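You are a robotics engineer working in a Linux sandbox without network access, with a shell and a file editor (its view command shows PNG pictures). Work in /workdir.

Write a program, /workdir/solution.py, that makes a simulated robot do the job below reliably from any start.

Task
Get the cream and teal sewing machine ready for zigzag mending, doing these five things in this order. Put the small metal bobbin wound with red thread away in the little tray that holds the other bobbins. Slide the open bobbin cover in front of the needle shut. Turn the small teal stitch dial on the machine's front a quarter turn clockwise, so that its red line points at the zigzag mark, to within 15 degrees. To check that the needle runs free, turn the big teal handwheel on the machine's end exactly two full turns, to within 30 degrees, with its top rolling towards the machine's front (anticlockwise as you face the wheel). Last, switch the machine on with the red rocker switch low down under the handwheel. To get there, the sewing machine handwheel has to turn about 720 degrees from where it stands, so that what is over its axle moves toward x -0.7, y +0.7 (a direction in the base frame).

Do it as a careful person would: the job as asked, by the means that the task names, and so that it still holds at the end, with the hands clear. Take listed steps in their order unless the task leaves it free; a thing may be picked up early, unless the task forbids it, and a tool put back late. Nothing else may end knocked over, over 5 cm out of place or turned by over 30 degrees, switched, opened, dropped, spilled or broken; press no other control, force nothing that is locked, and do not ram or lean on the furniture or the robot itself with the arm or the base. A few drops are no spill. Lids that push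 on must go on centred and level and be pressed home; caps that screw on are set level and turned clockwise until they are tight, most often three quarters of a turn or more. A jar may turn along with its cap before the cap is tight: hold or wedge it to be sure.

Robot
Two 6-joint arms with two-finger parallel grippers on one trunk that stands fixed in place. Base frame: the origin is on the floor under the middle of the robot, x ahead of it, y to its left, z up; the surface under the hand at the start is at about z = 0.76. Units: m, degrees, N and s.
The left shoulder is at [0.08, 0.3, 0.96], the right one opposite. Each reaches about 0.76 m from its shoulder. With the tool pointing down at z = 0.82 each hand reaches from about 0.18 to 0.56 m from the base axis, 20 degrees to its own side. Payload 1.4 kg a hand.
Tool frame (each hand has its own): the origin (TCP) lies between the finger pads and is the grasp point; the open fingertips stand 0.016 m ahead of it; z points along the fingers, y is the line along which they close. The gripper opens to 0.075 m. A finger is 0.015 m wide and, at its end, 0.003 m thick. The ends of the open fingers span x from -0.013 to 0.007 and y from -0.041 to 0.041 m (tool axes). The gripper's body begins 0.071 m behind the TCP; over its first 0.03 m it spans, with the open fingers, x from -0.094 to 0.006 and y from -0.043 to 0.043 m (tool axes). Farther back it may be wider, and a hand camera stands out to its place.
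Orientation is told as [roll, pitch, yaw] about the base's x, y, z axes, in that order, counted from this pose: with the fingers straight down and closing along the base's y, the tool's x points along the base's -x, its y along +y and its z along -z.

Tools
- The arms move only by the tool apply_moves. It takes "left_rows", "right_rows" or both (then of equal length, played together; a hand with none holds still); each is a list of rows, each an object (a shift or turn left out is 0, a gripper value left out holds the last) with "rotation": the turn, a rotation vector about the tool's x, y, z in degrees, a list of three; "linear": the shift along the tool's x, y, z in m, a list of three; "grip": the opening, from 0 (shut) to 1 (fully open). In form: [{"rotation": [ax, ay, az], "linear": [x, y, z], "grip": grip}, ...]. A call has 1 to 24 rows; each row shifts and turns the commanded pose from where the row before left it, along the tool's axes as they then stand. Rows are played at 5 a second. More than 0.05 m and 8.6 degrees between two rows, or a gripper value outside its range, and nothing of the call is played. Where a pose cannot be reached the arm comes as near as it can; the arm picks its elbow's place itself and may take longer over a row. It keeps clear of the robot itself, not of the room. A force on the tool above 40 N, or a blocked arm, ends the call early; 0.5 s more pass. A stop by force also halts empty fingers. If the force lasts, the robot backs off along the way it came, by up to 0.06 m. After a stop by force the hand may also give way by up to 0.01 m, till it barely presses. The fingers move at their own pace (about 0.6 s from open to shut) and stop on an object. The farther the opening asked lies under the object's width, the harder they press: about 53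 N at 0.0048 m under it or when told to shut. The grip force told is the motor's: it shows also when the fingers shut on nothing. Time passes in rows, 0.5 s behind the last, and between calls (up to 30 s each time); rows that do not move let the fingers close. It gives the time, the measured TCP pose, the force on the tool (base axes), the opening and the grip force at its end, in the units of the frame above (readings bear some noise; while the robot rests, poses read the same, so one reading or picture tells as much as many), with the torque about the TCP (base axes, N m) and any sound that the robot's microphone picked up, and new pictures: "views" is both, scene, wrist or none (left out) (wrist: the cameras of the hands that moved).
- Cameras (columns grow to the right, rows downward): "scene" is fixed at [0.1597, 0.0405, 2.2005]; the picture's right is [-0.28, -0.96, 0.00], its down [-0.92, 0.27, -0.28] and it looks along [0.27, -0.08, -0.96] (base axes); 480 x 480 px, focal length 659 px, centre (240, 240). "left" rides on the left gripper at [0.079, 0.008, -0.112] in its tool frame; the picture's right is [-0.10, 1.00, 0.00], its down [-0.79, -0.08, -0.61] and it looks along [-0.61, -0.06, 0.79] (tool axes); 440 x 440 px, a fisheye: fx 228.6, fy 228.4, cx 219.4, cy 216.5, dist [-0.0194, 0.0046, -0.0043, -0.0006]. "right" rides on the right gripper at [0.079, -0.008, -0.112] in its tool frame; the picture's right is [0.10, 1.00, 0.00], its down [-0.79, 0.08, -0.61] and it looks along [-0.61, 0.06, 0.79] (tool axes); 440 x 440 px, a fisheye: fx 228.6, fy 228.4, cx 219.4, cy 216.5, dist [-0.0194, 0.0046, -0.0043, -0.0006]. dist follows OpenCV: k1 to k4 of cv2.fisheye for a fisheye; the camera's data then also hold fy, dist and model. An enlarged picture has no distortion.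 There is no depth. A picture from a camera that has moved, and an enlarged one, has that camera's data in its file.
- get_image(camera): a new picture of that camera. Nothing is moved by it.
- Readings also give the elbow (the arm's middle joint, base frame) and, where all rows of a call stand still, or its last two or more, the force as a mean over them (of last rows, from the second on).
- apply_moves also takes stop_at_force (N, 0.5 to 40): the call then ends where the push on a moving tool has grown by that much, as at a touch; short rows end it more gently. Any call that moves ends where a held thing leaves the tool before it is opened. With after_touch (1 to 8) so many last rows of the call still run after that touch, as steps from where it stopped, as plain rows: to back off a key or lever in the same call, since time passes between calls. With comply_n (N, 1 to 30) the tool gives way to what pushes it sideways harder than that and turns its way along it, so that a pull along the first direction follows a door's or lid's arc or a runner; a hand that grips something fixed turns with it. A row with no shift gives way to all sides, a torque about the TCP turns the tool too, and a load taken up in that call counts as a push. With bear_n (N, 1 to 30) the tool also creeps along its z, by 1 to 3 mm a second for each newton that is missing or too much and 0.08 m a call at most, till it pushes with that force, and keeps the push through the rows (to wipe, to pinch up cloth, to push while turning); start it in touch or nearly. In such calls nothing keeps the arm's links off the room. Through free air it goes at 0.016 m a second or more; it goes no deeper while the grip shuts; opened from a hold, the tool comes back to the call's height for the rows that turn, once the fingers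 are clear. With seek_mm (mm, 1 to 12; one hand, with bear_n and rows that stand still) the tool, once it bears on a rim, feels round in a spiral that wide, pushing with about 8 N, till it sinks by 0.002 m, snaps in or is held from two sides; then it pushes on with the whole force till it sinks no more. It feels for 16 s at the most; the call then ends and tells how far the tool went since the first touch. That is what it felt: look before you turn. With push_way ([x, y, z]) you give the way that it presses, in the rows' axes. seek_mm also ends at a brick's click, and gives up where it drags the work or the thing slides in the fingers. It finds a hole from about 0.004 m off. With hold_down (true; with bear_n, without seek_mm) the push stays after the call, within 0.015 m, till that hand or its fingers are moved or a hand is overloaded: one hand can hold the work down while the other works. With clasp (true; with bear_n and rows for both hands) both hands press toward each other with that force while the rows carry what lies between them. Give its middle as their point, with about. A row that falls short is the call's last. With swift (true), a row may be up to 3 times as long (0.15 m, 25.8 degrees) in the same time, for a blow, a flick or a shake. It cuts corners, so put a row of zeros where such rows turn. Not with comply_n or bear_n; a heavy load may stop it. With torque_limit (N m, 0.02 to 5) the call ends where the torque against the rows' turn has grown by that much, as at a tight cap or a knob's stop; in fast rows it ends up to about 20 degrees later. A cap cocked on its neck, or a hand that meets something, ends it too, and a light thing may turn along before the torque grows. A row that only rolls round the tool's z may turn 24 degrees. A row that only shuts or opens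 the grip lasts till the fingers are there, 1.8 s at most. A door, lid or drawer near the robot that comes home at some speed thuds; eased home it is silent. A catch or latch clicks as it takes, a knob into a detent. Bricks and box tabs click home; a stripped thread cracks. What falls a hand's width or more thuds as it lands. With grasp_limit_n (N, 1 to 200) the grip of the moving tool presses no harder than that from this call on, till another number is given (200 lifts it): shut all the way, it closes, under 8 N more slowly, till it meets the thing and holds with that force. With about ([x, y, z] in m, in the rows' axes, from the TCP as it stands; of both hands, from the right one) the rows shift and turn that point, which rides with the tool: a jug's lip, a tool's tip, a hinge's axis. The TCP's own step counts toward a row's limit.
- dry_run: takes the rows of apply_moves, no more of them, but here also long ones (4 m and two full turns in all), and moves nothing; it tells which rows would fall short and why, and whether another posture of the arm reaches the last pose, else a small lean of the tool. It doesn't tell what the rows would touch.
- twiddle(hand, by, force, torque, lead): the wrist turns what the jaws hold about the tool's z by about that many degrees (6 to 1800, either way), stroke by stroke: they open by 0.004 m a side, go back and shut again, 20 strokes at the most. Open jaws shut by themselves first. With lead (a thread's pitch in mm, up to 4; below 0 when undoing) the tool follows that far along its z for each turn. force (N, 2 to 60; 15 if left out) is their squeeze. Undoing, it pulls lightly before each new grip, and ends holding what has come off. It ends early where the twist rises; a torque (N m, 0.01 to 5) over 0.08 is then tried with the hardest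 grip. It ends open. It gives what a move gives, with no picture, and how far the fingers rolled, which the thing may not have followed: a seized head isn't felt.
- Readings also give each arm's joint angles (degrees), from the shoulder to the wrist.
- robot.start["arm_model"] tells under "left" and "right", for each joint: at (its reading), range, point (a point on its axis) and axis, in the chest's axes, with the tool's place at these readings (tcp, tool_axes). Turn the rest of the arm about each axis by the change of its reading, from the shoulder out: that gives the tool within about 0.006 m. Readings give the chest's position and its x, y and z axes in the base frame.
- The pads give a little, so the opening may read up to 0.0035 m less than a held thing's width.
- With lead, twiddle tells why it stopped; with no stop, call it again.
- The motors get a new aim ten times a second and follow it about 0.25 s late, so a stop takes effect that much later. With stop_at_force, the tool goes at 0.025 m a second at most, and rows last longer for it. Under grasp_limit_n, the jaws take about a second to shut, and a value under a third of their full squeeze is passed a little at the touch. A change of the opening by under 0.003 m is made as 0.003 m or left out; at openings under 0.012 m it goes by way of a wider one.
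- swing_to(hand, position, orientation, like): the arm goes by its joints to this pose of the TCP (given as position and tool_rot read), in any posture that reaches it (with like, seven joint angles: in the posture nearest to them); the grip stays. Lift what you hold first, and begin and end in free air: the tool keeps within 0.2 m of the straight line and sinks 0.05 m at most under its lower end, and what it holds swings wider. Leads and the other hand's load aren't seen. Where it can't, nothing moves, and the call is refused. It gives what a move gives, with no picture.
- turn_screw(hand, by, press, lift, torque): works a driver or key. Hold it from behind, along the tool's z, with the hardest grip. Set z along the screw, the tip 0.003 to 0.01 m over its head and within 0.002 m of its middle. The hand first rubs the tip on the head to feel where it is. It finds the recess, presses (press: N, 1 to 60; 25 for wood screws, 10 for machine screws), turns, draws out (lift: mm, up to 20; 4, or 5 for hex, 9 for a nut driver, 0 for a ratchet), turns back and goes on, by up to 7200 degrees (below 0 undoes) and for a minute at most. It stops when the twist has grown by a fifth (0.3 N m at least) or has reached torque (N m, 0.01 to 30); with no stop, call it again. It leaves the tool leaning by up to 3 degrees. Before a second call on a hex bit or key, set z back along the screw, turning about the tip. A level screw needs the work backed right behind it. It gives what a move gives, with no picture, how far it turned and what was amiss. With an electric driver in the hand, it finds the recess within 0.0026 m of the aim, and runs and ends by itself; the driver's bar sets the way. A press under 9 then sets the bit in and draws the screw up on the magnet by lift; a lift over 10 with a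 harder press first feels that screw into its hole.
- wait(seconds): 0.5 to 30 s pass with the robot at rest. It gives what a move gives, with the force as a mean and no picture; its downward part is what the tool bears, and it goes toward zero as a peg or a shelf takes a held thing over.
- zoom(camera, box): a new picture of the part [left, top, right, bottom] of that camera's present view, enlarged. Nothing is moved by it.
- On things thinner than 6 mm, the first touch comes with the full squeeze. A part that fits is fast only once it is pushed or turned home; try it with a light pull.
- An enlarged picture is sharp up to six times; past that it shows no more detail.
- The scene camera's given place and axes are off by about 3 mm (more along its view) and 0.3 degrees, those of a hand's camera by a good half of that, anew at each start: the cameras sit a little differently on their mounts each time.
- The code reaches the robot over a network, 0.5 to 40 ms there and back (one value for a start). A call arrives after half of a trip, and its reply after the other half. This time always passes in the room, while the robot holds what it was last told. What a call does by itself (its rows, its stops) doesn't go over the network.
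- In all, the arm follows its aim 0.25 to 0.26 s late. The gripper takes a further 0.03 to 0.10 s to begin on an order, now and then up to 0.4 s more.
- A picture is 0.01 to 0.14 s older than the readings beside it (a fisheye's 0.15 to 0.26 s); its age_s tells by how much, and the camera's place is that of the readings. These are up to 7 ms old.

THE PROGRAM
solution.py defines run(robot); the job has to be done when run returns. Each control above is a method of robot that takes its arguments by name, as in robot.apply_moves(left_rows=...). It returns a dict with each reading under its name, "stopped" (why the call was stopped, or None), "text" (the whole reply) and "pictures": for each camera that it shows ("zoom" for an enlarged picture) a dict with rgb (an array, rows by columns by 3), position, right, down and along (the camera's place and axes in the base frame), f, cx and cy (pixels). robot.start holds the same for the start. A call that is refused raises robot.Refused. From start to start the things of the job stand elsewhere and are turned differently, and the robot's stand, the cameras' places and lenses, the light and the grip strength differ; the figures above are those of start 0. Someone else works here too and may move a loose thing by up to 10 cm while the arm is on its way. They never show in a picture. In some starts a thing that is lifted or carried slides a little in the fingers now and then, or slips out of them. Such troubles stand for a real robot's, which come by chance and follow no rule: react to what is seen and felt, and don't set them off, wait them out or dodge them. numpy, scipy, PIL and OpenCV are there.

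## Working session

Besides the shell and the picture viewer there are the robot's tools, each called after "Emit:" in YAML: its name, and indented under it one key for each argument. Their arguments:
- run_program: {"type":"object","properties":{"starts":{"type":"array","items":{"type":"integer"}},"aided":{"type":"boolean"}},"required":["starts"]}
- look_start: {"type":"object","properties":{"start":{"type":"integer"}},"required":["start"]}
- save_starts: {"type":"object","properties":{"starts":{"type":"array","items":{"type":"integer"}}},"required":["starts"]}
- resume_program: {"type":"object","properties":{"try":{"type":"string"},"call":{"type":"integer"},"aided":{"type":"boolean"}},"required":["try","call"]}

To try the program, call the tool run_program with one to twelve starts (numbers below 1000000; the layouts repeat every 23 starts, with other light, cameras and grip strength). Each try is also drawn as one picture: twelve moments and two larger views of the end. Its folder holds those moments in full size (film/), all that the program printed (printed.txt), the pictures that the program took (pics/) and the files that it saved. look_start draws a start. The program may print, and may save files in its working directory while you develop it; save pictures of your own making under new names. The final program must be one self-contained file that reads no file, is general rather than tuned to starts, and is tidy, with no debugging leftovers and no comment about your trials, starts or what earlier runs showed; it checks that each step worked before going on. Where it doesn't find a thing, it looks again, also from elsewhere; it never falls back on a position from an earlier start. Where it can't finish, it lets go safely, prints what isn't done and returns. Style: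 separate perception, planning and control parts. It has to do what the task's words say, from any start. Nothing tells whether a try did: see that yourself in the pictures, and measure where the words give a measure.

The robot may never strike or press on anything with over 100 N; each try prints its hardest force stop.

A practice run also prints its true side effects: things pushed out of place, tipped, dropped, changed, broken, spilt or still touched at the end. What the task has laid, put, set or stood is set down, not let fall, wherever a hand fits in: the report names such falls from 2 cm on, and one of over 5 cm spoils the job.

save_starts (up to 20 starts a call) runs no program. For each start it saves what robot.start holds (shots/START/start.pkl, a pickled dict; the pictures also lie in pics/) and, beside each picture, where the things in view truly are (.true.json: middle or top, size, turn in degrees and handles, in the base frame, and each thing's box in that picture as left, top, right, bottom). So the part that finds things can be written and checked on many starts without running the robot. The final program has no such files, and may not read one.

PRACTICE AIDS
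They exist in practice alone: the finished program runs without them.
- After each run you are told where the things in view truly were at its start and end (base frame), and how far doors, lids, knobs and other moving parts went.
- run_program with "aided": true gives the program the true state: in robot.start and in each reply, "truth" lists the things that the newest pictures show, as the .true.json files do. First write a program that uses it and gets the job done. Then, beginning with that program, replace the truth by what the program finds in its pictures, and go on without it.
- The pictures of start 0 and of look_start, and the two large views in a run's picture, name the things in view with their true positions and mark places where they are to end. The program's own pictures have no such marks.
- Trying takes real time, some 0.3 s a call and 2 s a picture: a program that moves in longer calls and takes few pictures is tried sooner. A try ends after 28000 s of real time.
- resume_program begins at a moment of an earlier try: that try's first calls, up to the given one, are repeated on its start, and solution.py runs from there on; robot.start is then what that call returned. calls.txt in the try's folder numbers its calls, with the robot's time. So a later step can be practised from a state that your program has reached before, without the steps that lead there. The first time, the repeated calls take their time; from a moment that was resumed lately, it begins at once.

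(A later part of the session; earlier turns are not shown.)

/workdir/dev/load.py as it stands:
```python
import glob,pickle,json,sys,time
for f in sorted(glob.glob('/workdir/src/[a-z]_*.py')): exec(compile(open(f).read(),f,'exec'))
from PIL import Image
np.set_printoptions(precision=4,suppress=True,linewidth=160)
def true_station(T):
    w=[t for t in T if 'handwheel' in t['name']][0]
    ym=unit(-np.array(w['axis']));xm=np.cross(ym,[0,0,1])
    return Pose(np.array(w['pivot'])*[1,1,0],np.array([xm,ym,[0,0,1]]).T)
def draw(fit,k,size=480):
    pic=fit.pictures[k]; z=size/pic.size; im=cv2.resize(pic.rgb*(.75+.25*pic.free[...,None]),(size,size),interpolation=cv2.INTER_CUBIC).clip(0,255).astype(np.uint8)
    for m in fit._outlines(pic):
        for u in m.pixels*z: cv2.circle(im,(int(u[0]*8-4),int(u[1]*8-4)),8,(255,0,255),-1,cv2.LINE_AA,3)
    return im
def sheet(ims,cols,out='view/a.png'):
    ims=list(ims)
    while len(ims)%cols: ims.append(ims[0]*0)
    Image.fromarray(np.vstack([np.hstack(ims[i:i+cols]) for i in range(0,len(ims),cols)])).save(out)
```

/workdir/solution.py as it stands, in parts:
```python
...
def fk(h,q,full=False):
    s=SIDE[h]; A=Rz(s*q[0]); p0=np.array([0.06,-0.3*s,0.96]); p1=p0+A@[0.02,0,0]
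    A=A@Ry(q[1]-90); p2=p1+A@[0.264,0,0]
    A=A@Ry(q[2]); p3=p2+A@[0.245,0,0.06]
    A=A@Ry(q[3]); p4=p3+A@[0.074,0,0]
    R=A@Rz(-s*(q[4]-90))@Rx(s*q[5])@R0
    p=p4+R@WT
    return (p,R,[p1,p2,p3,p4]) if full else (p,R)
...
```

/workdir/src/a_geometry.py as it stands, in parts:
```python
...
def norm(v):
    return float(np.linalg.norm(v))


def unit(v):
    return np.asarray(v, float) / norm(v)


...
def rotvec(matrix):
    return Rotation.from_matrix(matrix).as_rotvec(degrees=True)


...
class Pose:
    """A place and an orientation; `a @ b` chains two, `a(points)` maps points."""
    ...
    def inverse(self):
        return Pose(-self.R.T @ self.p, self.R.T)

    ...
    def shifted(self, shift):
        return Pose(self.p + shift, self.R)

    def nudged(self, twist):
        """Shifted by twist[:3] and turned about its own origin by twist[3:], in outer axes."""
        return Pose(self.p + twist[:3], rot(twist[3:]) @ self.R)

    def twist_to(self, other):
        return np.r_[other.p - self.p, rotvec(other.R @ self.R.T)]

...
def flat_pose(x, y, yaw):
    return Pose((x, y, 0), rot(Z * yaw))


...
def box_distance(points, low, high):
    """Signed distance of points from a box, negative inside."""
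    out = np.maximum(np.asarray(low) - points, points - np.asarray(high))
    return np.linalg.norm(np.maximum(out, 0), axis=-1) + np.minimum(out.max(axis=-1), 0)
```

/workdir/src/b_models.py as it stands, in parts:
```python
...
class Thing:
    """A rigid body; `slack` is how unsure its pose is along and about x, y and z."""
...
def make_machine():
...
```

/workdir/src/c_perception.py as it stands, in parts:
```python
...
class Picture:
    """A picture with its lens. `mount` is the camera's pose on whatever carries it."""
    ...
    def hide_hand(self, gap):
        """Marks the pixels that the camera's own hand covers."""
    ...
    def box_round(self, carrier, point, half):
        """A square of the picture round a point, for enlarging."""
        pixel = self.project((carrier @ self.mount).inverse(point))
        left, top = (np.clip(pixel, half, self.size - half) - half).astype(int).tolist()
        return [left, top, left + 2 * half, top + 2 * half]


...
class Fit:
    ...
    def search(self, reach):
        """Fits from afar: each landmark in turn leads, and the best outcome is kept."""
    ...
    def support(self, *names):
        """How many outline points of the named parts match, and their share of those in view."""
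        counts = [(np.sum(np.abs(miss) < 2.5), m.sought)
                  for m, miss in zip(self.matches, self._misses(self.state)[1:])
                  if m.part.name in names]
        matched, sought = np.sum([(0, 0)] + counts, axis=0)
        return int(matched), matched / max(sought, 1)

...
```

```bash
cd /workdir; cat > src/d_planning.py <<'E'

# --------------------------------------------------------------------------------------
# Planning
# --------------------------------------------------------------------------------------

JOINT_LOW = vec(-148, -88, 16, -88, 2, -118)
JOINT_HIGH = vec(173, 118, 175, 88, 178, 118)
LEVEL_TOOL = np.array([Z * -1, Y, X]).T
TIP = vec(0, 0, 0.016)
FULL_GAP = 0.075

OBSTACLES = np.array(list(MACHINE_BOXES.values()) + [
    ((-0.47, -0.9, 0.0), (0.3, 1.0, DESK)),
    ((0.17, -1.0, 0.0), (0.6, 1.2, 2.0)),
    ((-0.29, -0.5, DESK), (-0.02, -0.05, 0.815)),
    ((-0.03, -0.5, DESK), (0.2, -0.088, 0.853)),
    ((-0.14, 0.44, DESK), (0.2, 0.7, 0.87)),
])


def aimed(azimuth, dip, roll=0.0):
    """Tool axes with the fingers pointing to an azimuth and dipped below the level."""
    return rot(Z * azimuth) @ rot(Y * dip) @ LEVEL_TOOL @ rot(Z * roll)


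def tip_at(point, R):
    """The tool pose that puts the middle of the fingertips at a point."""
    return Pose(point - R @ TIP, R)


def line(start, end, step=0.01, turn=3.0):
    """Poses on the straight way from one pose to another, without the first."""
    twist = start.twist_to(end)
    count = max(1, math.ceil(max(norm(twist[:3]) / step, norm(twist[3:]) / turn)))
    return [start.nudged(twist * k / count) for k in range(1, count + 1)]


def joint_line(start, end, step=4.0):
    count = max(1, math.ceil(np.abs(end - start).max() / step))
    return [start + (end - start) * k / count for k in range(1, count + 1)]


def joint_margin(q):
    """Degrees left to the nearest end of a joint's range; negative if there is no posture."""
    return -90.0 if q is None else float(min((q - JOINT_LOW).min(), (JOINT_HIGH - q).min()))


class Chain:
    """The kinematics of one arm in the base frame; `sign` is 1 on the right, -1 on the left."""
    SHOULDER, UPPER, FORE, LINK = 0.02, 0.264, vec(0.245, 0, 0.06), 0.074
    HAND = vec(0.044, 0, 0.1663)

    def __init__(self, sign):
        self.sign, self.root = sign, vec(0.06, -0.3 * sign, 0.96)

    def links(self, q):
        """The elbow's and both wrist joints' places, and the tool's pose."""
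        R = rot(Z * self.sign * q[0])
        place, places = self.root + R @ X * self.SHOULDER, []
        for turn, link in zip(q[1:4] - (90, 0, 0), (X * self.UPPER, self.FORE, X * self.LINK)):
            R = R @ rot(Y * turn)
            place = place + R @ link
            places.append(place)
        R = R @ rot(Z * self.sign * (90 - q[4])) @ rot(X * self.sign * q[5]) @ LEVEL_TOOL
        return places, Pose(place + R @ self.HAND, R)

    def pose(self, q):
        return self.links(q)[1]

    def joints(self, pose):
        """The joint angles, elbow up, that give a pose, or None beyond the reach."""
        wrist = pose(-self.HAND) - self.root
        heading = math.degrees(math.atan2(wrist[1], wrist[0]))
        R = rot(Z * -heading) @ pose.R @ LEVEL_TOOL.T
        pitch, yaw = math.atan2(-R[2, 0], R[0, 0]), math.asin(np.clip(R[1, 0], -1, 1))
        roll = math.atan2(-R[1, 2], R[1, 1])
        out = math.hypot(*wrist[:2]) - self.SHOULDER - self.LINK * math.cos(pitch)
        up = wrist[2] + self.LINK * math.sin(pitch)
        fore = norm(self.FORE)
        cosine = (out ** 2 + up ** 2 - self.UPPER ** 2 - fore ** 2) / (2 * self.UPPER * fore)
        if abs(cosine) > 1:
            return None
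        bend = math.acos(cosine)
        rise = math.atan2(up, out) + math.atan2(fore * math.sin(bend), self.UPPER + fore * cosine)
        elbow = bend + math.atan2(self.FORE[2], self.FORE[0])
        rise, elbow, pitch, yaw, roll = np.degrees([rise, elbow, pitch, yaw, roll])
        return vec(self.sign * heading, 90 - rise, elbow, pitch + rise - elbow,
                   90 - self.sign * yaw, self.sign * roll)

    def jacobian(self, q):
        """The tool's twist for a degree of each joint."""
        here = self.pose(q)
        return np.array([here.twist_to(self.pose(q + 0.01 * e)) for e in np.eye(6)]).T / 0.01


def hand_balls(gap, tips):
    """Balls (x, y, z, radius) that cover the hand, with or without its fingertips."""
    half = gap / 2
    balls = [(0.088, 0, -0.125, 0.022), (0.045, 0, -0.14, 0.015), (-0.044, 0, -0.125, 0.037)]
    for side in (-1, 1):
        balls += [(x, side * 0.038, z, 0.005) for x in (-0.09, -0.044, 0.002)
                  for z in (-0.07, -0.1)]
        balls += [(x, side * (half + 0.008), z, 0.008) for x, z in
                  ((-0.084, -0.056), (-0.06, -0.04), (-0.04, -0.025), (0, -0.03), (0, -0.055))]
        if tips:
            balls += [(x, side * (half + 0.001), z, 0.002) for x, z in
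                      ((-0.005, 0.014), (0.005, 0.014), (-0.021, 0.0), (0.005, -0.008))]
    return np.array(balls)


def clearance(chain, q, frame, gap, tips=True):
    """The least distance of an arm from the machine, the desk and what stands round it."""
    (elbow, outer, wrist), tool = chain.links(q)
    balls = hand_balls(gap, tips)
    arm = [elbow + (outer - elbow) * share for share in (0, 0.25, 0.5, 0.75, 1)] + [wrist]
    centres = frame(np.vstack([tool(balls[:, :3]), arm]))
    distances = box_distance(centres[:, None], OBSTACLES[:, 0], OBSTACLES[:, 1]).min(axis=1)
    return float(np.min(distances - np.r_[balls[:, 3], [0.04] * len(arm)]))


def plan_path(chain, start, goal, frame, gap, margin=0.035):
    """Postures from one to another, by a detour if the direct way comes near anything."""
    def detours(q):
        tool = chain.pose(q)
        shifts = (0.06 * Z, -0.06 * tool.R @ Z, 0.12 * Z - 0.06 * tool.R @ Z,
                  0.08 * Z - 0.12 * frame.R.T @ X, 0.2 * Z - 0.1 * frame.R.T @ X)
        options = [chain.joints(tool.shifted(shift)) for shift in shifts]
        return [[]] + [[option] for option in options if joint_margin(option) > 2]

    def postures(stops):
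        return sum((joint_line(a, b) for a, b in zip(stops, stops[1:])), [])

    def length(stops):
        return np.abs(np.diff(stops, axis=0)).max(axis=1).sum()

    needed = min(margin, *(clearance(chain, q, frame, gap) - 0.003 for q in (start, goal)))
    routes = [[start, *first, *last, goal] for first in detours(start) for last in detours(goal)]
    best = (-np.inf, None)
    for stops in sorted(routes, key=length):
        path = postures(stops)
        least = min(clearance(chain, q, frame, gap) for q in path)
        if least >= needed:
            return path
        best = max(best, (least, path), key=lambda option: option[0])
    return best[1] if best[0] > 0.4 * needed else None
E
cat > src/e_control.py <<'E'

# --------------------------------------------------------------------------------------
# Control
# --------------------------------------------------------------------------------------

FINGERS_DOWN = np.diag([-1.0, 1.0, -1.0])
JOINT_LAG = vec(0.15, 0.6, 0.45, 0.4, 0.18, 0.28)
LOST = (0.01,) * 3 + (3.5,) * 3


class Trouble(Exception):
    """A step can't go on as planned."""


class Rig:
    """The robot, its latest readings, and where the machine stands in its base frame."""

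    def __init__(self, robot):
        self.robot, self.reading, self.station = robot, robot.start, Pose()
        self.left, self.right = Arm(self, "left", -1), Arm(self, "right", 1)

    def call(self, control, **arguments):
        try:
            return getattr(self.robot, control)(**arguments)
        except self.robot.Refused as refusal:
            raise Trouble(f"the robot refused {control}: {refusal}") from refusal

    def move(self, control, **arguments):
        self.reading = self.call(control, **arguments)
        return self.reading["stopped"]

    def picture(self, camera, carrier=None, box=None):
        if box is None:
            return Picture(self.call("get_image", camera=camera)["pictures"][camera], carrier)
        return Picture(self.call("zoom", camera=camera, box=box)["pictures"]["zoom"], carrier)


class Arm:
    """One arm. Poses are true ones in the machine frame: the readings plus `error`."""

    def __init__(self, rig, name, sign):
        self.rig, self.name, self.chain = rig, name, Chain(sign)
        self.aim = self.joints
        self.error, self.sighted = np.zeros(6), None
        self.lens = Picture(rig.reading["pictures"][name], self.reported)
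        self.mount_shift = Pose()

    def read(self, what):
        return self.rig.reading[f"{self.name}_{what}"]

    @property
    def reported(self):
        turn = Rotation.from_euler("xyz", self.read("tool_rot"), degrees=True).as_matrix()
        return Pose(self.read("position"), turn @ FINGERS_DOWN)

    @property
    def joints(self):
        return np.delete(np.array(self.read("joint angles"), float), 2)

    @property
    def gap(self):
        return self.read("finger_gap")

    @property
    def pose(self):
        return (self.rig.station.inverse @ self.reported).nudged(self.error)

    @property
    def tip(self):
        return self.pose(TIP)

    def posture(self, pose):
        """The joint readings at which the hand has this pose, or None."""
        return self.chain.joints(self.rig.station @ pose.nudged(-self.error))

    def postures(self, poses):
        path = [self.posture(pose) for pose in poses]
        if min(map(joint_margin, path)) < 0:
            raise Trouble(f"the {self.name} arm doesn't reach that far")
        return path

    def play(self, aims, grip=None, rest=1, **options):
        """Commands joint angles, a row each; tells whether the robot stopped it early."""
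        rows, poses = [], [self.chain.pose(q) for q in [self.aim, *aims]]
        for start, end in zip(poses, poses[1:]):
            steps = [start] + line(start, end, 0.045, 8.0)
            for step in (a.inverse @ b for a, b in zip(steps, steps[1:])):
                rows.append({"linear": step.p.tolist(), "rotation": rotvec(step.R).tolist()})
        rows += [{"linear": [0, 0, 0]} for _ in range(rest)]
        if grip is not None:
            rows[0]["grip"] = float(np.clip(grip / FULL_GAP, 0, 1))
        for k in range(0, len(rows), 24):
            if self.rig.move("apply_moves", **{f"{self.name}_rows": rows[k:k + 24]}, **options):
                self.aim = self.joints
                return True
        self.aim = ([self.aim] + list(aims))[-1]
        return False

    def follow(self, path, offset=0.0, **options):
        """Runs through postures, each joint's command leading by what its friction takes."""
        aims, last = [], self.joints
        lead = np.clip(self.aim - offset - last, -JOINT_LAG, JOINT_LAG)
        for q in path:
            lead = np.clip(lead + 5 * (q - last), -JOINT_LAG, JOINT_LAG)
            aims.append(q + lead + offset)
            last = q
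        return self.play(aims, **options)

    def settle(self, pose, tolerance=0.0012, tries=4):
        """Takes up what the joints still lack of a pose."""
        target = self.postures([pose])[0]
        for _ in range(tries):
            if norm(self.tip - pose(TIP)) < tolerance:
                break
            lack, lead = target - self.joints, self.aim - self.joints
            way = np.sign(lack)
            aim = target + way * np.clip(way * lead, 0.7 * JOINT_LAG, 3 * JOINT_LAG + 1)
            if self.play([np.where(np.abs(lack) > 0.07, aim, self.aim)]):
                raise Trouble(f"the {self.name} hand met something")

    def glide(self, pose, step=0.01, tolerance=0.0012, **options):
        """Moves the hand along a straight line through free air."""
        if self.follow(self.postures(line(self.pose, pose, step)), **options):
            raise Trouble(f"the {self.name} hand met something")
        self.settle(pose, tolerance)

    def travel(self, goal, **options):
        """Moves the arm to a posture, round whatever is in the way."""
        path = plan_path(self.chain, self.joints, goal, self.rig.station.inverse, FULL_GAP)
        if path is None:
            raise Trouble(f"no free way for the {self.name} arm")
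        if self.follow(path, **options):
            raise Trouble(f"the {self.name} arm met something")

    def grip(self, gap, **options):
        self.play([], grip=gap, rest=3, **options)

    def pictures(self, focus, half=75, wide=True):
        """The hand camera's whole view, and an enlarged one round a point."""
        boxes = [None] * wide + [self.lens.box_round(self.pose, focus, half)]
        pictures = [self.rig.picture(self.name, self.reported, box) for box in boxes]
        for picture in pictures:
            picture.mount = self.mount_shift @ picture.mount
            picture.hide_hand(self.gap)
        return pictures

    @property
    def carrier(self):
        """The hand as believed, the less surely the farther it went since it last sighted."""
        way = np.inf if self.sighted is None else np.abs(self.joints - self.sighted).max()
        return Thing([], self.pose, tuple(np.multiply(LOST, min(1.0, 0.2 + way / 80))))

    def learn(self, fit):
        """Takes the hand's true pose from a fit."""
        self.error = (self.rig.station.inverse @ self.reported).twist_to(fit.pose(fit.carrier))
        self.sighted = self.joints
E
cat > dev/mk.sh <<'E'
#!/bin/bash
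# mk.sh experiment.py -> solution.py
cd /workdir; cat src/[a-e]_*.py "$@" > solution.py; python -c "import ast;ast.parse(open('solution.py').read())"
E
chmod +x dev/mk.sh
cat > dev/t_chain.py <<'E'
exec(open('/workdir/dev/load.py').read())
import importlib.util; sys.path.insert(0,'dev'); import base
for h,s in(('left',-1),('right',1)):
    c=Chain(s)
    for _ in range(3):
        q=np.random.uniform([-40,0,30,-80,10,-110],[40,90,150,80,170,110]); P=c.pose(q); p,R=base.fk(h,q)
        print(np.abs(P.p-p).max(),np.abs(P.R-R).max(),np.abs(c.joints(P)-q).max())
t=time.time()
for _ in range(200): clearance(c,q,Pose(),.075)
print((time.time()-t)/200)
for s in range(23):
    st=pickle.load(open(f'shots/{s}/start.pkl','rb')); T=true_station(json.load(open(f'shots/{s}/pics/000_scene.true.json'))['things'])
    print(s,[ (np.round(T.inverse(st[h+'_position']),2),round(clearance(Chain(sg),np.delete(st[h+'_joint angles'],2),T.inverse,.075),3)) for h,sg in(('left',-1),('right',1))])
E
python dev/t_chain.py
```

```text
5.551115123125783e-17 2.220446049250313e-16 360.0
1.1102230246251565e-16 2.498001805406602e-16 4.263256414560601e-14
2.7755575615628914e-17 1.1102230246251565e-16 2.842170943040401e-14
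5.551115123125783e-17 4.440892098500626e-16 2.842170943040401e-14
5.551115123125783e-17 1.1102230246251565e-16 4.263256414560601e-14
1.1102230246251565e-16 3.3306690738754696e-16 9.947598300641403e-14
0.000142669677734375
0 [(array([-0.5 ,  0.24,  0.89]), 0.118), (array([-0.08, -0.18,  0.88]), 0.021)]
1 [(array([-0.22,  0.3 ,  0.88]), 0.062), (array([-0.22, -0.3 ,  0.88]), 0.053)]
2 [(array([-0.32,  0.35,  0.88]), 0.109), (array([-0.32, -0.25,  0.88]), 0.06)]
3 [(array([-0.5 ,  0.14,  0.89]), 0.11), (array([-0.08, -0.28,  0.88]), 0.022)]
4 [(array([-0.5 ,  0.24,  0.89]), 0.109), (array([-0.08, -0.18,  0.88]), 0.021)]
5 [(array([-0.5 ,  0.14,  0.89]), 0.11), (array([-0.08, -0.29,  0.88]), 0.023)]
6 [(array([-0.5 ,  0.14,  0.89]), 0.109), (array([-0.08, -0.28,  0.88]), 0.021)]
7 [(array([-0.27,  0.25,  0.89]), 0.097), (array([-0.27, -0.35,  0.88]), 0.053)]
8 [(array([-0.28,  0.45,  0.89]), 0.082), (array([-0.27, -0.15,  0.88]), 0.053)]
9 [(array([-0.37,  0.35,  0.89]), 0.109), (array([-0.37, -0.25,  0.88]), 0.09)]
10 [(array([-0.33,  0.3 ,  0.89]), 0.115), (array([-0.32, -0.3 ,  0.88]), 0.06)]
11 [(array([-0.5 ,  0.14,  0.88]), 0.109), (array([-0.08, -0.28,  0.88]), 0.022)]
12 [(array([-0.37,  0.35,  0.89]), 0.109), (array([-0.37, -0.25,  0.88]), 0.09)]
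13 [(array([-0.32,  0.4 ,  0.88]), 0.109), (array([-0.32, -0.2 ,  0.88]), 0.06)]
14 [(array([-0.27,  0.25,  0.89]), 0.098), (array([-0.27, -0.35,  0.89]), 0.054)]
15 [(array([-0.5 ,  0.15,  0.89]), 0.111), (array([-0.08, -0.28,  0.89]), 0.024)]
16 [(array([-0.32,  0.3 ,  0.88]), 0.109), (array([-0.32, -0.3 ,  0.88]), 0.059)]
17 [(array([-0.5 ,  0.14,  0.89]), 0.11), (array([-0.08, -0.28,  0.88]), 0.022)]
18 [(array([-0.37,  0.35,  0.89]), 0.109), (array([-0.37, -0.25,  0.88]), 0.091)]
19 [(array([-0.51,  0.14,  0.89]), 0.118), (array([-0.08, -0.28,  0.88]), 0.022)]
20 [(array([-0.22,  0.3 ,  0.89]), 0.062), (array([-0.22, -0.3 ,  0.88]), 0.053)]
21 [(array([-0.27,  0.35,  0.89]), 0.091), (array([-0.27, -0.25,  0.89]), 0.054)]
22 [(array([-0.33,  0.4 ,  0.89]), 0.113), (array([-0.32, -0.2 ,  0.89]), 0.06)]
```

```bash
cd /workdir; sed -i 's/rise, elbow, pitch + rise - elbow,/rise, elbow, wrap(pitch + rise - elbow),/; s/return vec(self.sign \* heading, 90 - rise, elbow, pitch + rise - elbow,/return vec(self.sign * heading, 90 - rise, elbow, wrap(pitch + rise - elbow),/' src/d_planning.py; grep -n "wrap(" src/d_planning.py
cat > dev/x_common.py <<'E'

import pickle
np.set_printoptions(precision=4, suppress=True, linewidth=160)
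def true_station(T):
    w=[t for t in T if 'handwheel' in t['name']][0]
    ym=unit(-np.array(w['axis']));xm=np.cross(ym,[0,0,1])
    return Pose(np.array(w['pivot'])*[1,1,0],np.array([xm,ym,[0,0,1]]).T)
def now(robot,name,cam='scene'):
    r=robot.get_image(camera=cam)
    return [t.get('now') for t in r.get('truth',[]) if name in t['name']]
def setup(robot):
    rig=Rig(robot); rig.station=true_station(robot.start['truth'])
    return rig
def sight(arm,focus,things=None,reach=25):
    things=things or [make_machine()]
    fit=Fit(arm.pictures(focus),arm.carrier,things).search(reach)
    arm.learn(fit); print('look',(arm.error[:3]*1000).round(1),arm.error[3:].round(1),fit.support('wheel','dial','head','switch','tab'))
    return fit
E
cat > dev/t_wheelreach.py <<'E'
exec(open('/workdir/dev/load.py').read())
STANDS=[(0.58,-0.226,-45),(0.651,-0.156,-45),(0.62,0,0),(0.72,-0.05,0),(0.67,0.05,0),(0.67,-0.15,0),(0.77,-0.05,0),(0.72,0,0),(0.72,-0.1,0),(0.67,-0.05,0)]
c=Chain(1)
for st in STANDS:
    S=flat_pose(*st); print(st)
    for dip,roll in((0,-90),(0,0),(0,-45),(15,-60),(20,0)):
        out=[]
        for az in range(35,95,5):
            R=aimed(az,dip,roll); qs=[c.joints(S@tip_at(WHEEL_FACE+.025*vec(np.cos(a),0,np.sin(a)),R)) for a in np.arange(8)*np.pi/4]
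            m=min(map(joint_margin,qs))
            out.append(f'{az}:{m:3.0f}/{min(clearance(c,q,S.inverse,0,False) for q in qs)*1000:3.0f}' if m>0 else ' '*10)
        print('  ',f'{dip:2d} {roll:3d}',' '.join(out))
E
python dev/t_wheelreach.py
```

```text
87:        return vec(self.sign * heading, 90 - rise, elbow, wrap(pitch + rise - elbow),
(0.58, -0.226, -45)
    0 -90 35: 16/ -9 40: 15/ -9 45: 14/ -7 50: 13/ -2 55: 12/  3 60: 12/  8 65: 11/ 12 70: 12/ 17 75: 12/ 21 80: 13/ 25 85: 13/ 29 90: 15/ 33
    0   0 35: 24/  9 40: 24/ 12 45: 24/ 15 50: 24/ 18 55: 24/ 21 60: 24/ 24 65: 24/ 21 70: 25/ 17 75: 25/ 13 80: 26/ 12 85: 27/ 12 90: 29/ 12
    0 -45 35: 23/-12 40: 22/ -8 45: 21/ -3 50: 20/  2 55: 20/  6 60: 20/ 11 65: 20/ 15 70: 20/ 19 75: 21/ 23 80: 21/ 26 85: 22/ 30 90: 23/ 33
   15 -60 35: 50/-14 40: 47/-13 45: 45/-10 50: 43/ -5 55: 42/ -0 60: 41/  4 65: 41/  8 70: 41/ 12 75: 42/ 16 80: 43/ 19 85: 43/ 22 90: 38/ 25
   20   0 35: 54/ -0 40: 52/  2 45: 51/  4 50: 51/  6 55: 50/  8 60: 51/ 10 65: 52/ 11 70: 53/ 13 75: 55/ 14 80: 49/ 15 85: 43/ 16 90: 38/ 17
(0.651, -0.156, -45)
    0 -90 35: 28/ -9 40: 27/ -9 45: 26/ -7 50: 24/ -2 55: 23/  3 60: 23/  8 65: 22/ 12 70: 22/ 17 75: 22/ 21 80: 22/ 25 85: 23/ 29 90: 24/ 33
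    0   0 35: 34/  9 40: 33/ 12 45: 32/ 15 50: 32/ 18 55: 31/ 21 60: 31/ 24 65: 32/ 21 70: 32/ 17 75: 33/ 13 80: 34/ 12 85: 35/ 12 90: 36/ 12
    0 -45 35: 34/-12 40: 32/ -8 45: 31/ -3 50: 30/  2 55: 29/  6 60: 29/ 11 65: 28/ 15 70: 28/ 19 75: 29/ 23 80: 29/ 26 85: 30/ 30 90: 31/ 33
   15 -60 35: 51/-14 40: 57/-13 45: 60/-10 50: 59/ -5 55: 57/ -0 60: 57/  4 65: 56/  8 70: 54/ 12 75: 52/ 16 80: 50/ 19 85: 47/ 22 90: 45/ 25
   20   0 35: 57/ -0 40: 63/  2 45: 69/  4 50: 72/  6 55: 72/  8 60: 72/ 10 65: 72/ 11 70: 70/ 13 75: 64/ 14 80: 58/ 15 85: 52/ 16 90: 46/ 17
(0.62, 0, 0)
    0 -90 35: 26/ -9 40: 26/ -9 45: 26/ -7 50: 27/ -2 55: 27/  3 60: 28/  8 65: 28/ 12 70: 28/ 17 75: 26/ 21 80: 20/ 25 85: 14/ 29 90:  8/ 33
    0   0 35: 35/  9 40: 36/ 12 45: 37/ 15 50: 38/ 18 55: 39/ 21 60: 40/ 24 65: 36/ 21 70: 30/ 17 75: 24/ 13 80: 18/ 12 85: 13/ 12 90:  7/ 12
    0 -45 35: 32/-12 40: 32/ -8 45: 33/ -3 50: 33/  2 55: 34/  6 60: 35/ 11 65: 36/ 15 70: 31/ 19 75: 25/ 23 80: 19/ 26 85: 13/ 30 90:  8/ 33
   15 -60 35: 56/-14 40: 54/-13 45: 52/-10 50: 50/ -5 55: 47/ -0 60: 45/  4 65: 41/  8 70: 36/ 12 75: 30/ 16 80: 25/ 19 85: 17/ 22           
   20   0 35: 61/ -0 40: 59/  2 45: 57/  4 50: 53/  6 55: 49/  8 60: 44/ 10 65: 36/ 11 70: 26/ 13                                            
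(0.72, -0.05, 0)
    0 -90 35: 28/ -9 40: 28/ -9 45: 28/ -7 50: 28/ -2 55: 28/  3 60: 28/  8 65: 28/ 12 70: 25/ 17 75: 19/ 21                                 
    0   0 35: 47/  9 40: 47/ 12 45: 42/ 15 50: 36/ 18 55: 28/ 21 60: 14/ 24                                                                  
    0 -45 35: 43/-12 40: 43/ -8 45: 44/ -3 50: 45/  2 55: 43/  6 60: 37/ 11 65: 30/ 15 70: 18/ 19                                            
   15 -60 35: 44/-14 40: 43/-13 45: 40/-10 50: 36/ -5 55: 30/ -0 60: 21/  4                                                                  
   20   0 35:  8/ -0                                                                                                                         
(0.67, 0.05, 0)
    0 -90 35: 28/ -9 40: 28/ -9 45: 28/ -7 50: 28/ -2 55: 28/  3 60: 28/  8 65: 28/ 12 70: 28/ 17 75: 28/ 21 80: 24/ 25 85: 18/ 29           
    0   0 35: 45/  9 40: 45/ 12 45: 46/ 15 50: 47/ 18 55: 45/ 21 60: 39/ 24 65: 31/ 21 70: 20/ 17                                            
    0 -45 35: 42/-12 40: 42/ -8 45: 42/ -3 50: 43/  2 55: 44/  6 60: 45/ 11 65: 41/ 15 70: 35/ 19 75: 29/ 23 80: 23/ 26                      
   15 -60 35: 48/-14 40: 48/-13 45: 48/-10 50: 46/ -5 55: 43/ -0 60: 39/  4 65: 34/  8 70: 25/ 12 75:  8/ 16                                 
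   20   0 35: 26/ -0 40: 23/  2 45: 18/  4 50:  6/  6                                                                                        
(0.67, -0.15, 0)
    0 -90 35: 26/ -9 40: 27/ -9 45: 28/ -7 50: 28/ -2 55: 28/  3 60: 27/  8 65: 21/ 12 70: 15/ 17 75:  9/ 21 80:  3/ 25                      
    0   0 35: 37/  9 40: 38/ 12 45: 40/ 15 50: 37/ 18 55: 30/ 21 60: 25/ 24 65: 19/ 21 70: 13/ 17 75:  8/ 13                                 
    0 -45 35: 33/-12 40: 34/ -8 45: 35/ -3 50: 36/  2 55: 33/  6 60: 26/ 11 65: 20/ 15 70: 14/ 19 75:  8/ 23 80:  3/ 26                      
   15 -60 35: 50/-14 40: 48/-13 45: 45/-10 50: 42/ -5 55: 37/ -0 60: 31/  4 65: 26/  8 70: 19/ 12                                            
   20   0 35: 54/ -0 40: 50/  2 45: 45/  4 50: 38/  6 55: 28/  8 60: 10/ 10                                                                  
(0.77, -0.05, 0)
    0 -90 35: 28/ -9 40: 28/ -9 45: 28/ -7 50: 24/ -2 55: 14/  3                                                                             
    0   0 35: 13/  9                                                                                                                         
    0 -45 35: 28/-12 40: 25/ -8 45: 19/ -3 50:  7/  2                                                                                        
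   15 -60                                                                                                                                    
   20   0                                                                                                                                    
(0.72, 0, 0)
    0 -90 35: 28/ -9 40: 28/ -9 45: 28/ -7 50: 28/ -2 55: 28/  3 60: 28/  8 65: 28/ 12 70: 25/ 17 75:  9/ 21                                 
    0   0 35: 43/  9 40: 40/ 12 45: 35/ 15 50: 29/ 18 55: 19/ 21                                                                             
    0 -45 35: 46/-12 40: 46/ -8 45: 45/ -3 50: 42/  2 55: 38/  6 60: 31/ 11 65: 22/ 15 70:  2/ 19                                            
   15 -60 35: 34/-14 40: 33/-13 45: 31/-10 50: 27/ -5 55: 20/ -0 60:  6/  4                                                                  
   20   0                                                                                                                                    
(0.72, -0.1, 0)
    0 -90 35: 28/ -9 40: 28/ -9 45: 28/ -7 50: 28/ -2 55: 28/  3 60: 28/  8 65: 26/ 12 70: 20/ 17 75: 14/ 21                                 
    0   0 35: 45/  9 40: 46/ 12 45: 46/ 15 50: 39/ 18 55: 31/ 21 60: 19/ 24                                                                  
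    0 -45 35: 41/-12 40: 42/ -8 45: 43/ -3 50: 44/  2 55: 38/  6 60: 32/ 11 65: 26/ 15 70: 20/ 19                                            
   15 -60 35: 50/-14 40: 48/-13 45: 45/-10 50: 41/ -5 55: 34/ -0 60: 25/  4 65:  3/  8                                                       
   20   0 35: 21/ -0 40: 11/  2                                                                                                              
(0.67, -0.05, 0)
    0 -90 35: 28/ -9 40: 28/ -9 45: 28/ -7 50: 28/ -2 55: 28/  3 60: 28/  8 65: 28/ 12 70: 26/ 17 75: 20/ 21 80: 14/ 25 85:  8/ 29 90:  2/ 33
    0   0 35: 39/  9 40: 40/ 12 45: 41/ 15 50: 43/ 18 55: 41/ 21 60: 35/ 24 65: 29/ 21 70: 24/ 17 75: 18/ 13                                 
    0 -45 35: 36/-12 40: 36/ -8 45: 37/ -3 50: 38/  2 55: 39/  6 60: 37/ 11 65: 31/ 15 70: 25/ 19 75: 19/ 23 80: 13/ 26 85:  8/ 30           
   15 -60 35: 54/-14 40: 52/-13 45: 50/-10 50: 47/ -5 55: 45/ -0 60: 41/  4 65: 35/  8 70: 30/ 12 75: 25/ 16                                 
   20   0 35: 47/ -0 40: 44/  2 45: 40/  4 50: 34/  6 55: 26/  8 60: 10/ 10                                                                  
```

```bash
cd /workdir; cat > dev/x1.py <<'E'
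def run(robot):
    rig=setup(robot); arm=rig.right
    arm.glide(arm.pose.shifted(.08*Z),.025,.01)
    R=aimed(62,0,-90); corner=vec(-0.0058,0,0.016)
    def at(a,off,r=.022): return Pose(WHEEL_FACE+r*vec(-math.sin(math.radians(a)),0,math.cos(math.radians(a)))-Y*off-R@corner,R)
    arm.travel(arm.posture(at(0,.06).shifted(-.02*X)))
    sight(arm,WHEEL_FACE)
    arm.glide(at(0,.025)); sight(arm,WHEEL_FACE)
    arm.grip(0); arm.glide(at(0,.006)); print('t',rig.reading['clock'],((arm.pose(corner)-WHEEL_FACE)*1000).round(1))
    sight(arm,WHEEL_FACE)
    def state(tag):
        M=rig.station.R.T
        print(tag,((arm.pose(corner)-WHEEL_FACE)*1000).round(1),'lead',(arm.aim-arm.joints).round(2),'F',(M@arm.read('wrist_force')).round(1),rig.reading['stopped'])
    state('free')
    arm.follow(arm.postures(line(arm.pose,at(0,-.001),.002))); state('touch')
    q=arm.posture(at(0,0)); J=arm.chain.jacobian(q); F=rig.station.R@Y
    tau=J[:3].T@F*180/np.pi; print('tau/N',tau); base=arm.aim.copy()
    for N in (4,8,12,16):
        arm.play([base+np.degrees(tau*N/vec(80,80,80,20,20,20))],rest=3); state(N)
    sight(arm,WHEEL_FACE)
    arm.play([base],rest=3); state('back')
    for k in range(4):
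        path=arm.postures([at(a,0) for a in np.arange(k*90+10,k*90+91,10)])
        arm.follow(path,bear_n=8,push_way=(R.T@Y).tolist()); state('bear')
        print(now(robot,'wheel','right'))
    arm.aim=arm.joints
    arm.glide(at(0,.04),tolerance=.01); print(now(robot,'wheel','right'))
E
dev/mk.sh dev/x_common.py dev/x1.py
```

```text
(no output)
```

Emit:
run_program:
  starts: [21]
  aided: true

```text
start 21: the program ran to its end; ended at 46 s after 42 calls; force stops 0; side effects: sewer wheel is still touched; picture: runs/007_start21/film.png
truly, at the start (base frame, m): bobbin middle [0.443, 0.195, 0.766], turned 89.0 degrees; bobbin tray top [0.42, 0.32, 0.763], turned 180.0 degrees; sewing machine bobbin cover middle [0.543, 0.29, 0.837], slid to 0.042 (shut 0.0, open 0.042); sewing machine stitch dial middle [0.59, 0.007, 0.96], turned to 0.0 degrees (shut 0.0, open 180.0); sewing machine handwheel middle [0.67, -0.062, 1.0], turned to -0.0 degrees (shut 0.0, open 360.0); sewing machine power switch middle [0.65, -0.054, 0.805], turned to -7.0 degrees (shut -7.0, open 7.0); bobbin middle [0.369, 0.3, 0.77], turned 90.0 degrees; bobbin middle [0.403, 0.34, 0.77], turned 90.0 degrees; bobbin middle [0.437, 0.3, 0.77], turned 90.0 degrees; bobbin middle [0.369, 0.34, 0.77], turned 90.0 degrees; bobbin tray middle [0.42, 0.32, 0.766], turned 180.0 degrees; thread spool middle [0.412, -0.22, 0.786], turned -180.0 degrees; bobbin middle [0.437, 0.34, 0.77], turned 90.0 degrees; bobbin middle [0.471, 0.3, 0.77], turned 90.0 degrees; bobbin middle [0.471, 0.34, 0.77], turned 90.0 degrees; thread spool middle [0.432, -0.17, 0.786], turned -180.0 degrees
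truly, at the end (base frame, m): bobbin middle [0.443, 0.195, 0.766], turned 89.0 degrees; bobbin tray top [0.42, 0.32, 0.763], turned 180.0 degrees; sewing machine bobbin cover middle [0.543, 0.29, 0.837], slid to 0.042 (shut 0.0, open 0.042); sewing machine stitch dial middle [0.59, 0.007, 0.96], turned to 0.0 degrees (shut 0.0, open 180.0); sewing machine handwheel middle [0.671, -0.062, 1.0], turned to -21.8 degrees (shut 0.0, open 360.0); sewing machine power switch middle [0.651, -0.055, 0.805], turned to -7.0 degrees (shut -7.0, open 7.0); bobbin middle [0.369, 0.3, 0.77], turned 90.0 degrees; bobbin middle [0.403, 0.34, 0.77], turned 90.0 degrees; bobbin middle [0.437, 0.3, 0.77], turned 90.0 degrees; bobbin middle [0.369, 0.34, 0.77], turned 90.0 degrees; bobbin tray middle [0.42, 0.32, 0.766], turned 180.0 degrees; bobbin middle [0.437, 0.34, 0.77], turned 90.0 degrees; bobbin middle [0.471, 0.3, 0.77], turned 90.0 degrees; bobbin middle [0.471, 0.34, 0.77], turned 90.0 degrees; sewing machine start button middle [0.612, 0.288, 0.95], slid to -0.0 (shut 0.0, open 0.002); coat button middle [0.552, 0.415, 0.762], turned -180.0 degrees
truly, parts that move: sewing machine bobbin cover slides from 0 (shut) to 42 (open) mm: 42 at the start, 42 to 42 on the way, 42 at the end; sewing machine stitch dial turns from 0 (shut) to 180 (open) degrees: 0 at the start, 0 to 0 on the way, 0 at the end; sewing machine handwheel turns from 0 (shut) to 360 (open) degrees: -0 at the start, -101.6 to -0 on the way, -21.8 at the end; sewing machine power switch turns from -7 (shut) to 7 (open) degrees: -7 at the start, -7 to -7 on the way, -7 at the end; sewing machine start button slides from 0 (shut) to 2 (open) mm: -0 at the start, -0 to -0 on the way, -0 at the end
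look [ 0.5 -2.  -2.4] [ 2.2  3.6 -1. ] (75, np.float64(0.6302521008403361))
look [ 0.1 -1.7 -3.8] [ 1.9  3.4 -1. ] (63, np.float64(0.6631578947368421))
t 21.3 [-0.2 -5.7 18.8]
look [ 0.9 -1.9 -3.9] [ 2.   3.4 -0.9] (54, np.float64(0.7714285714285715))
free [ 0.6 -6.  18.7] lead [ 0.1  -0.68 -0.63  0.55 -0.5  -0.44] F [ 0.5 -0.3 -2.7] None
touch [-0.7  0.8 17.7] lead [ 0.17 -0.64 -0.84  0.19  0.11 -0.23] F [ 0.6 -1.1 -2.1] None
tau/N [ 0.6067  0.0112 -0.0208  0.0003 -0.1149 -0.0015]
4 [-1.2  3.4 17.8] lead [ 1.71 -0.61 -0.7  -0.21 -1.1  -0.25] F [-3.2 -4.9 -1.9] None
8 [-0.4  4.9 18.2] lead [ 3.15 -0.58 -0.76 -0.2  -3.22 -0.27] F [ 0.4 -7.8 -2.3] None
12 [-0.2  6.9 18.1] lead [ 4.59 -0.54 -0.72 -0.3  -5.03 -0.38] F [ -0.7 -11.   -2.4] None
16 [-0.3  8.5 18. ] lead [ 6.03 -0.51 -0.88 -0.2  -6.75 -0.4 ] F [  2.  -14.2  -1.4] None
look [ 3.9 -9.1 -4.3] [ 2.   3.9 -1.7] (58, np.float64(0.8405797101449275))
back [ 5.5 -7.6 18.9] lead [ 0.07 -0.64 -0.24 -0.61 -0.69 -0.23] F [ 0.   0.5 -1. ] None
bear [-4.3 -2.6 15.4] lead [-0.82  0.08  2.67  0.59 -6.52  0.16] F [-1.8 -6.6  3.4] None
[-2.3]
bear [18.1 -2.3 -2.5] lead [-1.2   0.    2.1   2.15 -6.96  0.62] F [-10.9 -10.5   4. ] None
[-101.6]
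bear [39.6  0.7 -3.4] lead [-1.34 -2.38  2.05 -0.43 -6.7   0.12] F [-7.  -8.3 -0.6] None
[-97.0]
bear [36.2  1.5  7.7] lead [ -2.7   -4.58   5.5   -2.67 -14.1   -0.34] F [ 8.2 -6.1 -1.4] None
[-92.7]
[-21.8]
```

```bash
cd /workdir; cat > dev/x1.py <<'E'
def run(robot):
    rig=setup(robot); arm=rig.right; log=[]
    arm.glide(arm.pose.shifted(.08*Z),.025,.01)
    R=aimed(62,0,-90); corner=vec(-0.0058,0,0.016); K=vec(80,80,80,15,15,15)
    def rad(a): return vec(-math.sin(math.radians(a)),0,math.cos(math.radians(a)))
    def at(a,off,r=.023): return Pose(WHEEL_FACE+r*rad(a)-Y*off-R@corner,R)
    arm.travel(arm.posture(at(0,.06).shifted(-.02*X)))
    sight(arm,WHEEL_FACE)
    arm.glide(at(0,.025),grip=0); sight(arm,WHEEL_FACE)
    arm.glide(at(0,.004))
    def state(tag):
        M=rig.station.R.T; d=arm.pose(corner)-WHEEL_FACE; a=math.degrees(math.atan2(-d[0],d[2])); F=M@arm.read('wrist_force')
        J=arm.chain.jacobian(arm.joints); tau=-(J[:3].T@arm.read('wrist_force')*180/np.pi+J[3:].T@arm.read('wrist_torque'))
        log.append((arm.aim-arm.joints,tau))
        print(tag,'a %.0f r %.1f y %.1f'%(a,math.hypot(d[0],d[2])*1e3,d[1]*1e3),'Fr %.1f Ft %.1f N %.1f'%(-F@rad(a),-F@rad(a+90),-F[1]),'lead',(arm.aim-arm.joints).round(1),rig.reading['stopped'] or '')
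        return a
    def off(q,F):
        J=arm.chain.jacobian(q); F=rig.station.R@F; T=np.cross(arm.chain.pose(q).R@corner,F)
        return np.degrees((J[:3].T@F*180/np.pi+J[3:].T@T)/K)
    N=10; deep=-.0005*N
    q=arm.posture(at(0,deep))
    arm.play([q+off(q,Y*N*s) for s in (0,.3,.6,1)],rest=2); state('press')
    a0=0
    for T in (0,1,2,2,2,2,3,3,3,3,3,3):
        A=np.arange(a0+10,a0+61,10); a0+=60
        qs=arm.postures([at(a,deep) for a in A]); prev=arm.postures([at(a-1,deep) for a in A])
        arm.play([q+off(q,Y*N+T*rad(a+90))+JOINT_LAG*np.clip((q-p)*40,-1,1) for q,p,a in zip(qs,prev,A)])
        state('cmd %d T %d'%(a0,T)); print('   ',now(robot,'wheel','right'))
    q=arm.posture(at(a0,.0)); arm.play([q]); arm.glide(at(a0,.04),tolerance=.01); print(now(robot,'wheel','right'))
    L,Tq=np.array(log).transpose(1,0,2); print([np.polyfit(np.radians(L[:,j]),Tq[:,j],1).round(2) for j in range(6)])
E
dev/mk.sh dev/x_common.py dev/x1.py
```

```text
(no output)
```

Emit:
run_program:
  starts: [21]
  aided: true

```text
start 21: the program ran to its end; ended at 42 s after 39 calls; force stops 0; side effects: none; picture: runs/008_start21/film.png
truly, at the start (base frame, m): bobbin middle [0.443, 0.195, 0.766], turned 89.0 degrees; bobbin tray top [0.42, 0.32, 0.763], turned 180.0 degrees; sewing machine bobbin cover middle [0.543, 0.29, 0.837], slid to 0.042 (shut 0.0, open 0.042); sewing machine stitch dial middle [0.59, 0.007, 0.96], turned to 0.0 degrees (shut 0.0, open 180.0); sewing machine handwheel middle [0.67, -0.062, 1.0], turned to -0.0 degrees (shut 0.0, open 360.0); sewing machine power switch middle [0.65, -0.054, 0.805], turned to -7.0 degrees (shut -7.0, open 7.0); bobbin middle [0.369, 0.3, 0.77], turned 90.0 degrees; bobbin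 middle [0.403, 0.34, 0.77], turned 90.0 degrees; bobbin middle [0.437, 0.3, 0.77], turned 90.0 degrees; bobbin middle [0.369, 0.34, 0.77], turned 90.0 degrees; bobbin tray middle [0.42, 0.32, 0.766], turned 180.0 degrees; thread spool middle [0.412, -0.22, 0.786], turned -180.0 degrees; bobbin middle [0.437, 0.34, 0.77], turned 90.0 degrees; bobbin middle [0.471, 0.3, 0.77], turned 90.0 degrees; bobbin middle [0.471, 0.34, 0.77], turned 90.0 degrees; thread spool middle [0.432, -0.17, 0.786], turned -180.0 degrees
truly, at the end (base frame, m): bobbin middle [0.443, 0.195, 0.766], turned 89.0 degrees; bobbin tray top [0.42, 0.32, 0.763], turned 180.0 degrees; sewing machine bobbin cover middle [0.543, 0.29, 0.837], slid to 0.042 (shut 0.0, open 0.042); sewing machine stitch dial middle [0.59, 0.007, 0.96], turned to 0.0 degrees (shut 0.0, open 180.0); sewing machine handwheel middle [0.671, -0.062, 1.0], turned to 458.8 degrees (shut 0.0, open 360.0); sewing machine power switch middle [0.651, -0.055, 0.805], turned to -7.0 degrees (shut -7.0, open 7.0); bobbin middle [0.369, 0.3, 0.77], turned 90.0 degrees; bobbin middle [0.403, 0.34, 0.77], turned 90.0 degrees; bobbin middle [0.437, 0.3, 0.77], turned 90.0 degrees; bobbin middle [0.369, 0.34, 0.77], turned 90.0 degrees; bobbin tray middle [0.42, 0.32, 0.766], turned 180.0 degrees; bobbin middle [0.437, 0.34, 0.77], turned 90.0 degrees; bobbin middle [0.471, 0.3, 0.77], turned 90.0 degrees; bobbin middle [0.471, 0.34, 0.77], turned 90.0 degrees; folded top middle [0.749, -0.232, 0.836], turned -84.0 degrees; sewing machine start button middle [0.612, 0.288, 0.95], slid to -0.0 (shut 0.0, open 0.002)
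truly, parts that move: sewing machine bobbin cover slides from 0 (shut) to 42 (open) mm: 42 at the start, 42 to 42 on the way, 42 at the end; sewing machine stitch dial turns from 0 (shut) to 180 (open) degrees: 0 at the start, 0 to 0 on the way, 0 at the end; sewing machine handwheel turns from 0 (shut) to 360 (open) degrees: -0 at the start, -2.2 to 458.8 on the way, 458.8 at the end; sewing machine power switch turns from -7 (shut) to 7 (open) degrees: -7 at the start, -7 to -7 on the way, -7 at the end; sewing machine start button slides from 0 (shut) to 2 (open) mm: -0 at the start, -0 to -0 on the way, -0 at the end
look [ 1.2 -2.1 -1.7] [ 2.2  3.1 -0.6] (76, np.float64(0.6333333333333333))
look [ 0.8 -1.8 -3. ] [ 2.1  3.8 -0.9] (60, np.float64(0.8571428571428571))
press a 5 r 24.4 y 6.2 Fr -0.1 Ft -1.5 N 9.9 lead [ 4.2  0.3 -0.4  0.4 -4.2 -0.1] 
cmd 60 T 0 a 43 r 24.4 y 6.1 Fr 2.2 Ft 3.1 N 7.6 lead [ 3.8 -0.1  0.5  1.7 -6.  -0.1] 
    [33.6]
cmd 120 T 1 a 59 r 23.5 y 6.1 Fr -10.8 Ft -1.0 N 11.8 lead [ 3.8  2.1 -0.5  3.8 -5.2  0.2] 
    [46.8]
cmd 180 T 2 a 104 r 4.8 y 6.2 Fr -10.6 Ft 5.8 N 12.4 lead [ 4.1  1.9 -1.2  3.1 -2.   0.6] 
    [48.1]
cmd 240 T 2 a -93 r 14.1 y 6.6 Fr 13.1 Ft 0.7 N 13.8 lead [ 4.5  0.3 -1.5 -0.7 -2.  -0.2] 
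    [51.6]
cmd 300 T 2 a -81 r 16.4 y 7.1 Fr -2.2 Ft 4.0 N 11.6 lead [ 4.8 -1.7 -0.5 -1.5 -3.6 -0.2] 
    [55.2]
cmd 360 T 2 a -8 r 16.4 y 6.7 Fr 0.4 Ft 6.6 N 7.8 lead [ 4.3 -1.2  0.3 -0.3 -7.  -0.2] 
    [120.1]
cmd 420 T 3 a 90 r 18.0 y 6.3 Fr 6.1 Ft 1.6 N 7.9 lead [ 4.1  0.4  0.8  2.1 -6.9  0.2] 
    [206.3]
cmd 480 T 3 a 125 r 20.3 y 5.5 Fr -1.6 Ft 4.9 N 8.5 lead [ 3.4  1.7 -0.2  2.3 -5.9  0.4] 
    [237.7]
cmd 540 T 3 a -170 r 20.5 y 5.4 Fr 2.0 Ft 7.5 N 8.8 lead [ 3.4  0.9 -0.9  0.2 -5.1  0.1] 
    [304.9]
cmd 600 T 3 a -86 r 20.3 y 6.4 Fr 10.0 Ft 0.9 N 11.9 lead [ 4.  -0.3 -1.5 -1.2 -4.5  0. ] 
    [383.0]
cmd 660 T 3 a -66 r 21.1 y 7.0 Fr -1.5 Ft 4.7 N 10.6 lead [ 4.5 -2.  -0.5 -1.8 -5.3 -0.2] 
    [398.0]
cmd 720 T 3 a -4 r 21.4 y 6.8 Fr 0.7 Ft 8.6 N 9.1 lead [ 4.5 -0.7  0.6 -0.8 -7.2  0. ] 
    [457.3]
[458.8]
[array([150.65,  -5.11]), array([75.95,  0.07]), array([63.38, -0.02]), array([16.93, -0.05]), array([20.36,  0.89]), array([25.06,  0.  ])]
```

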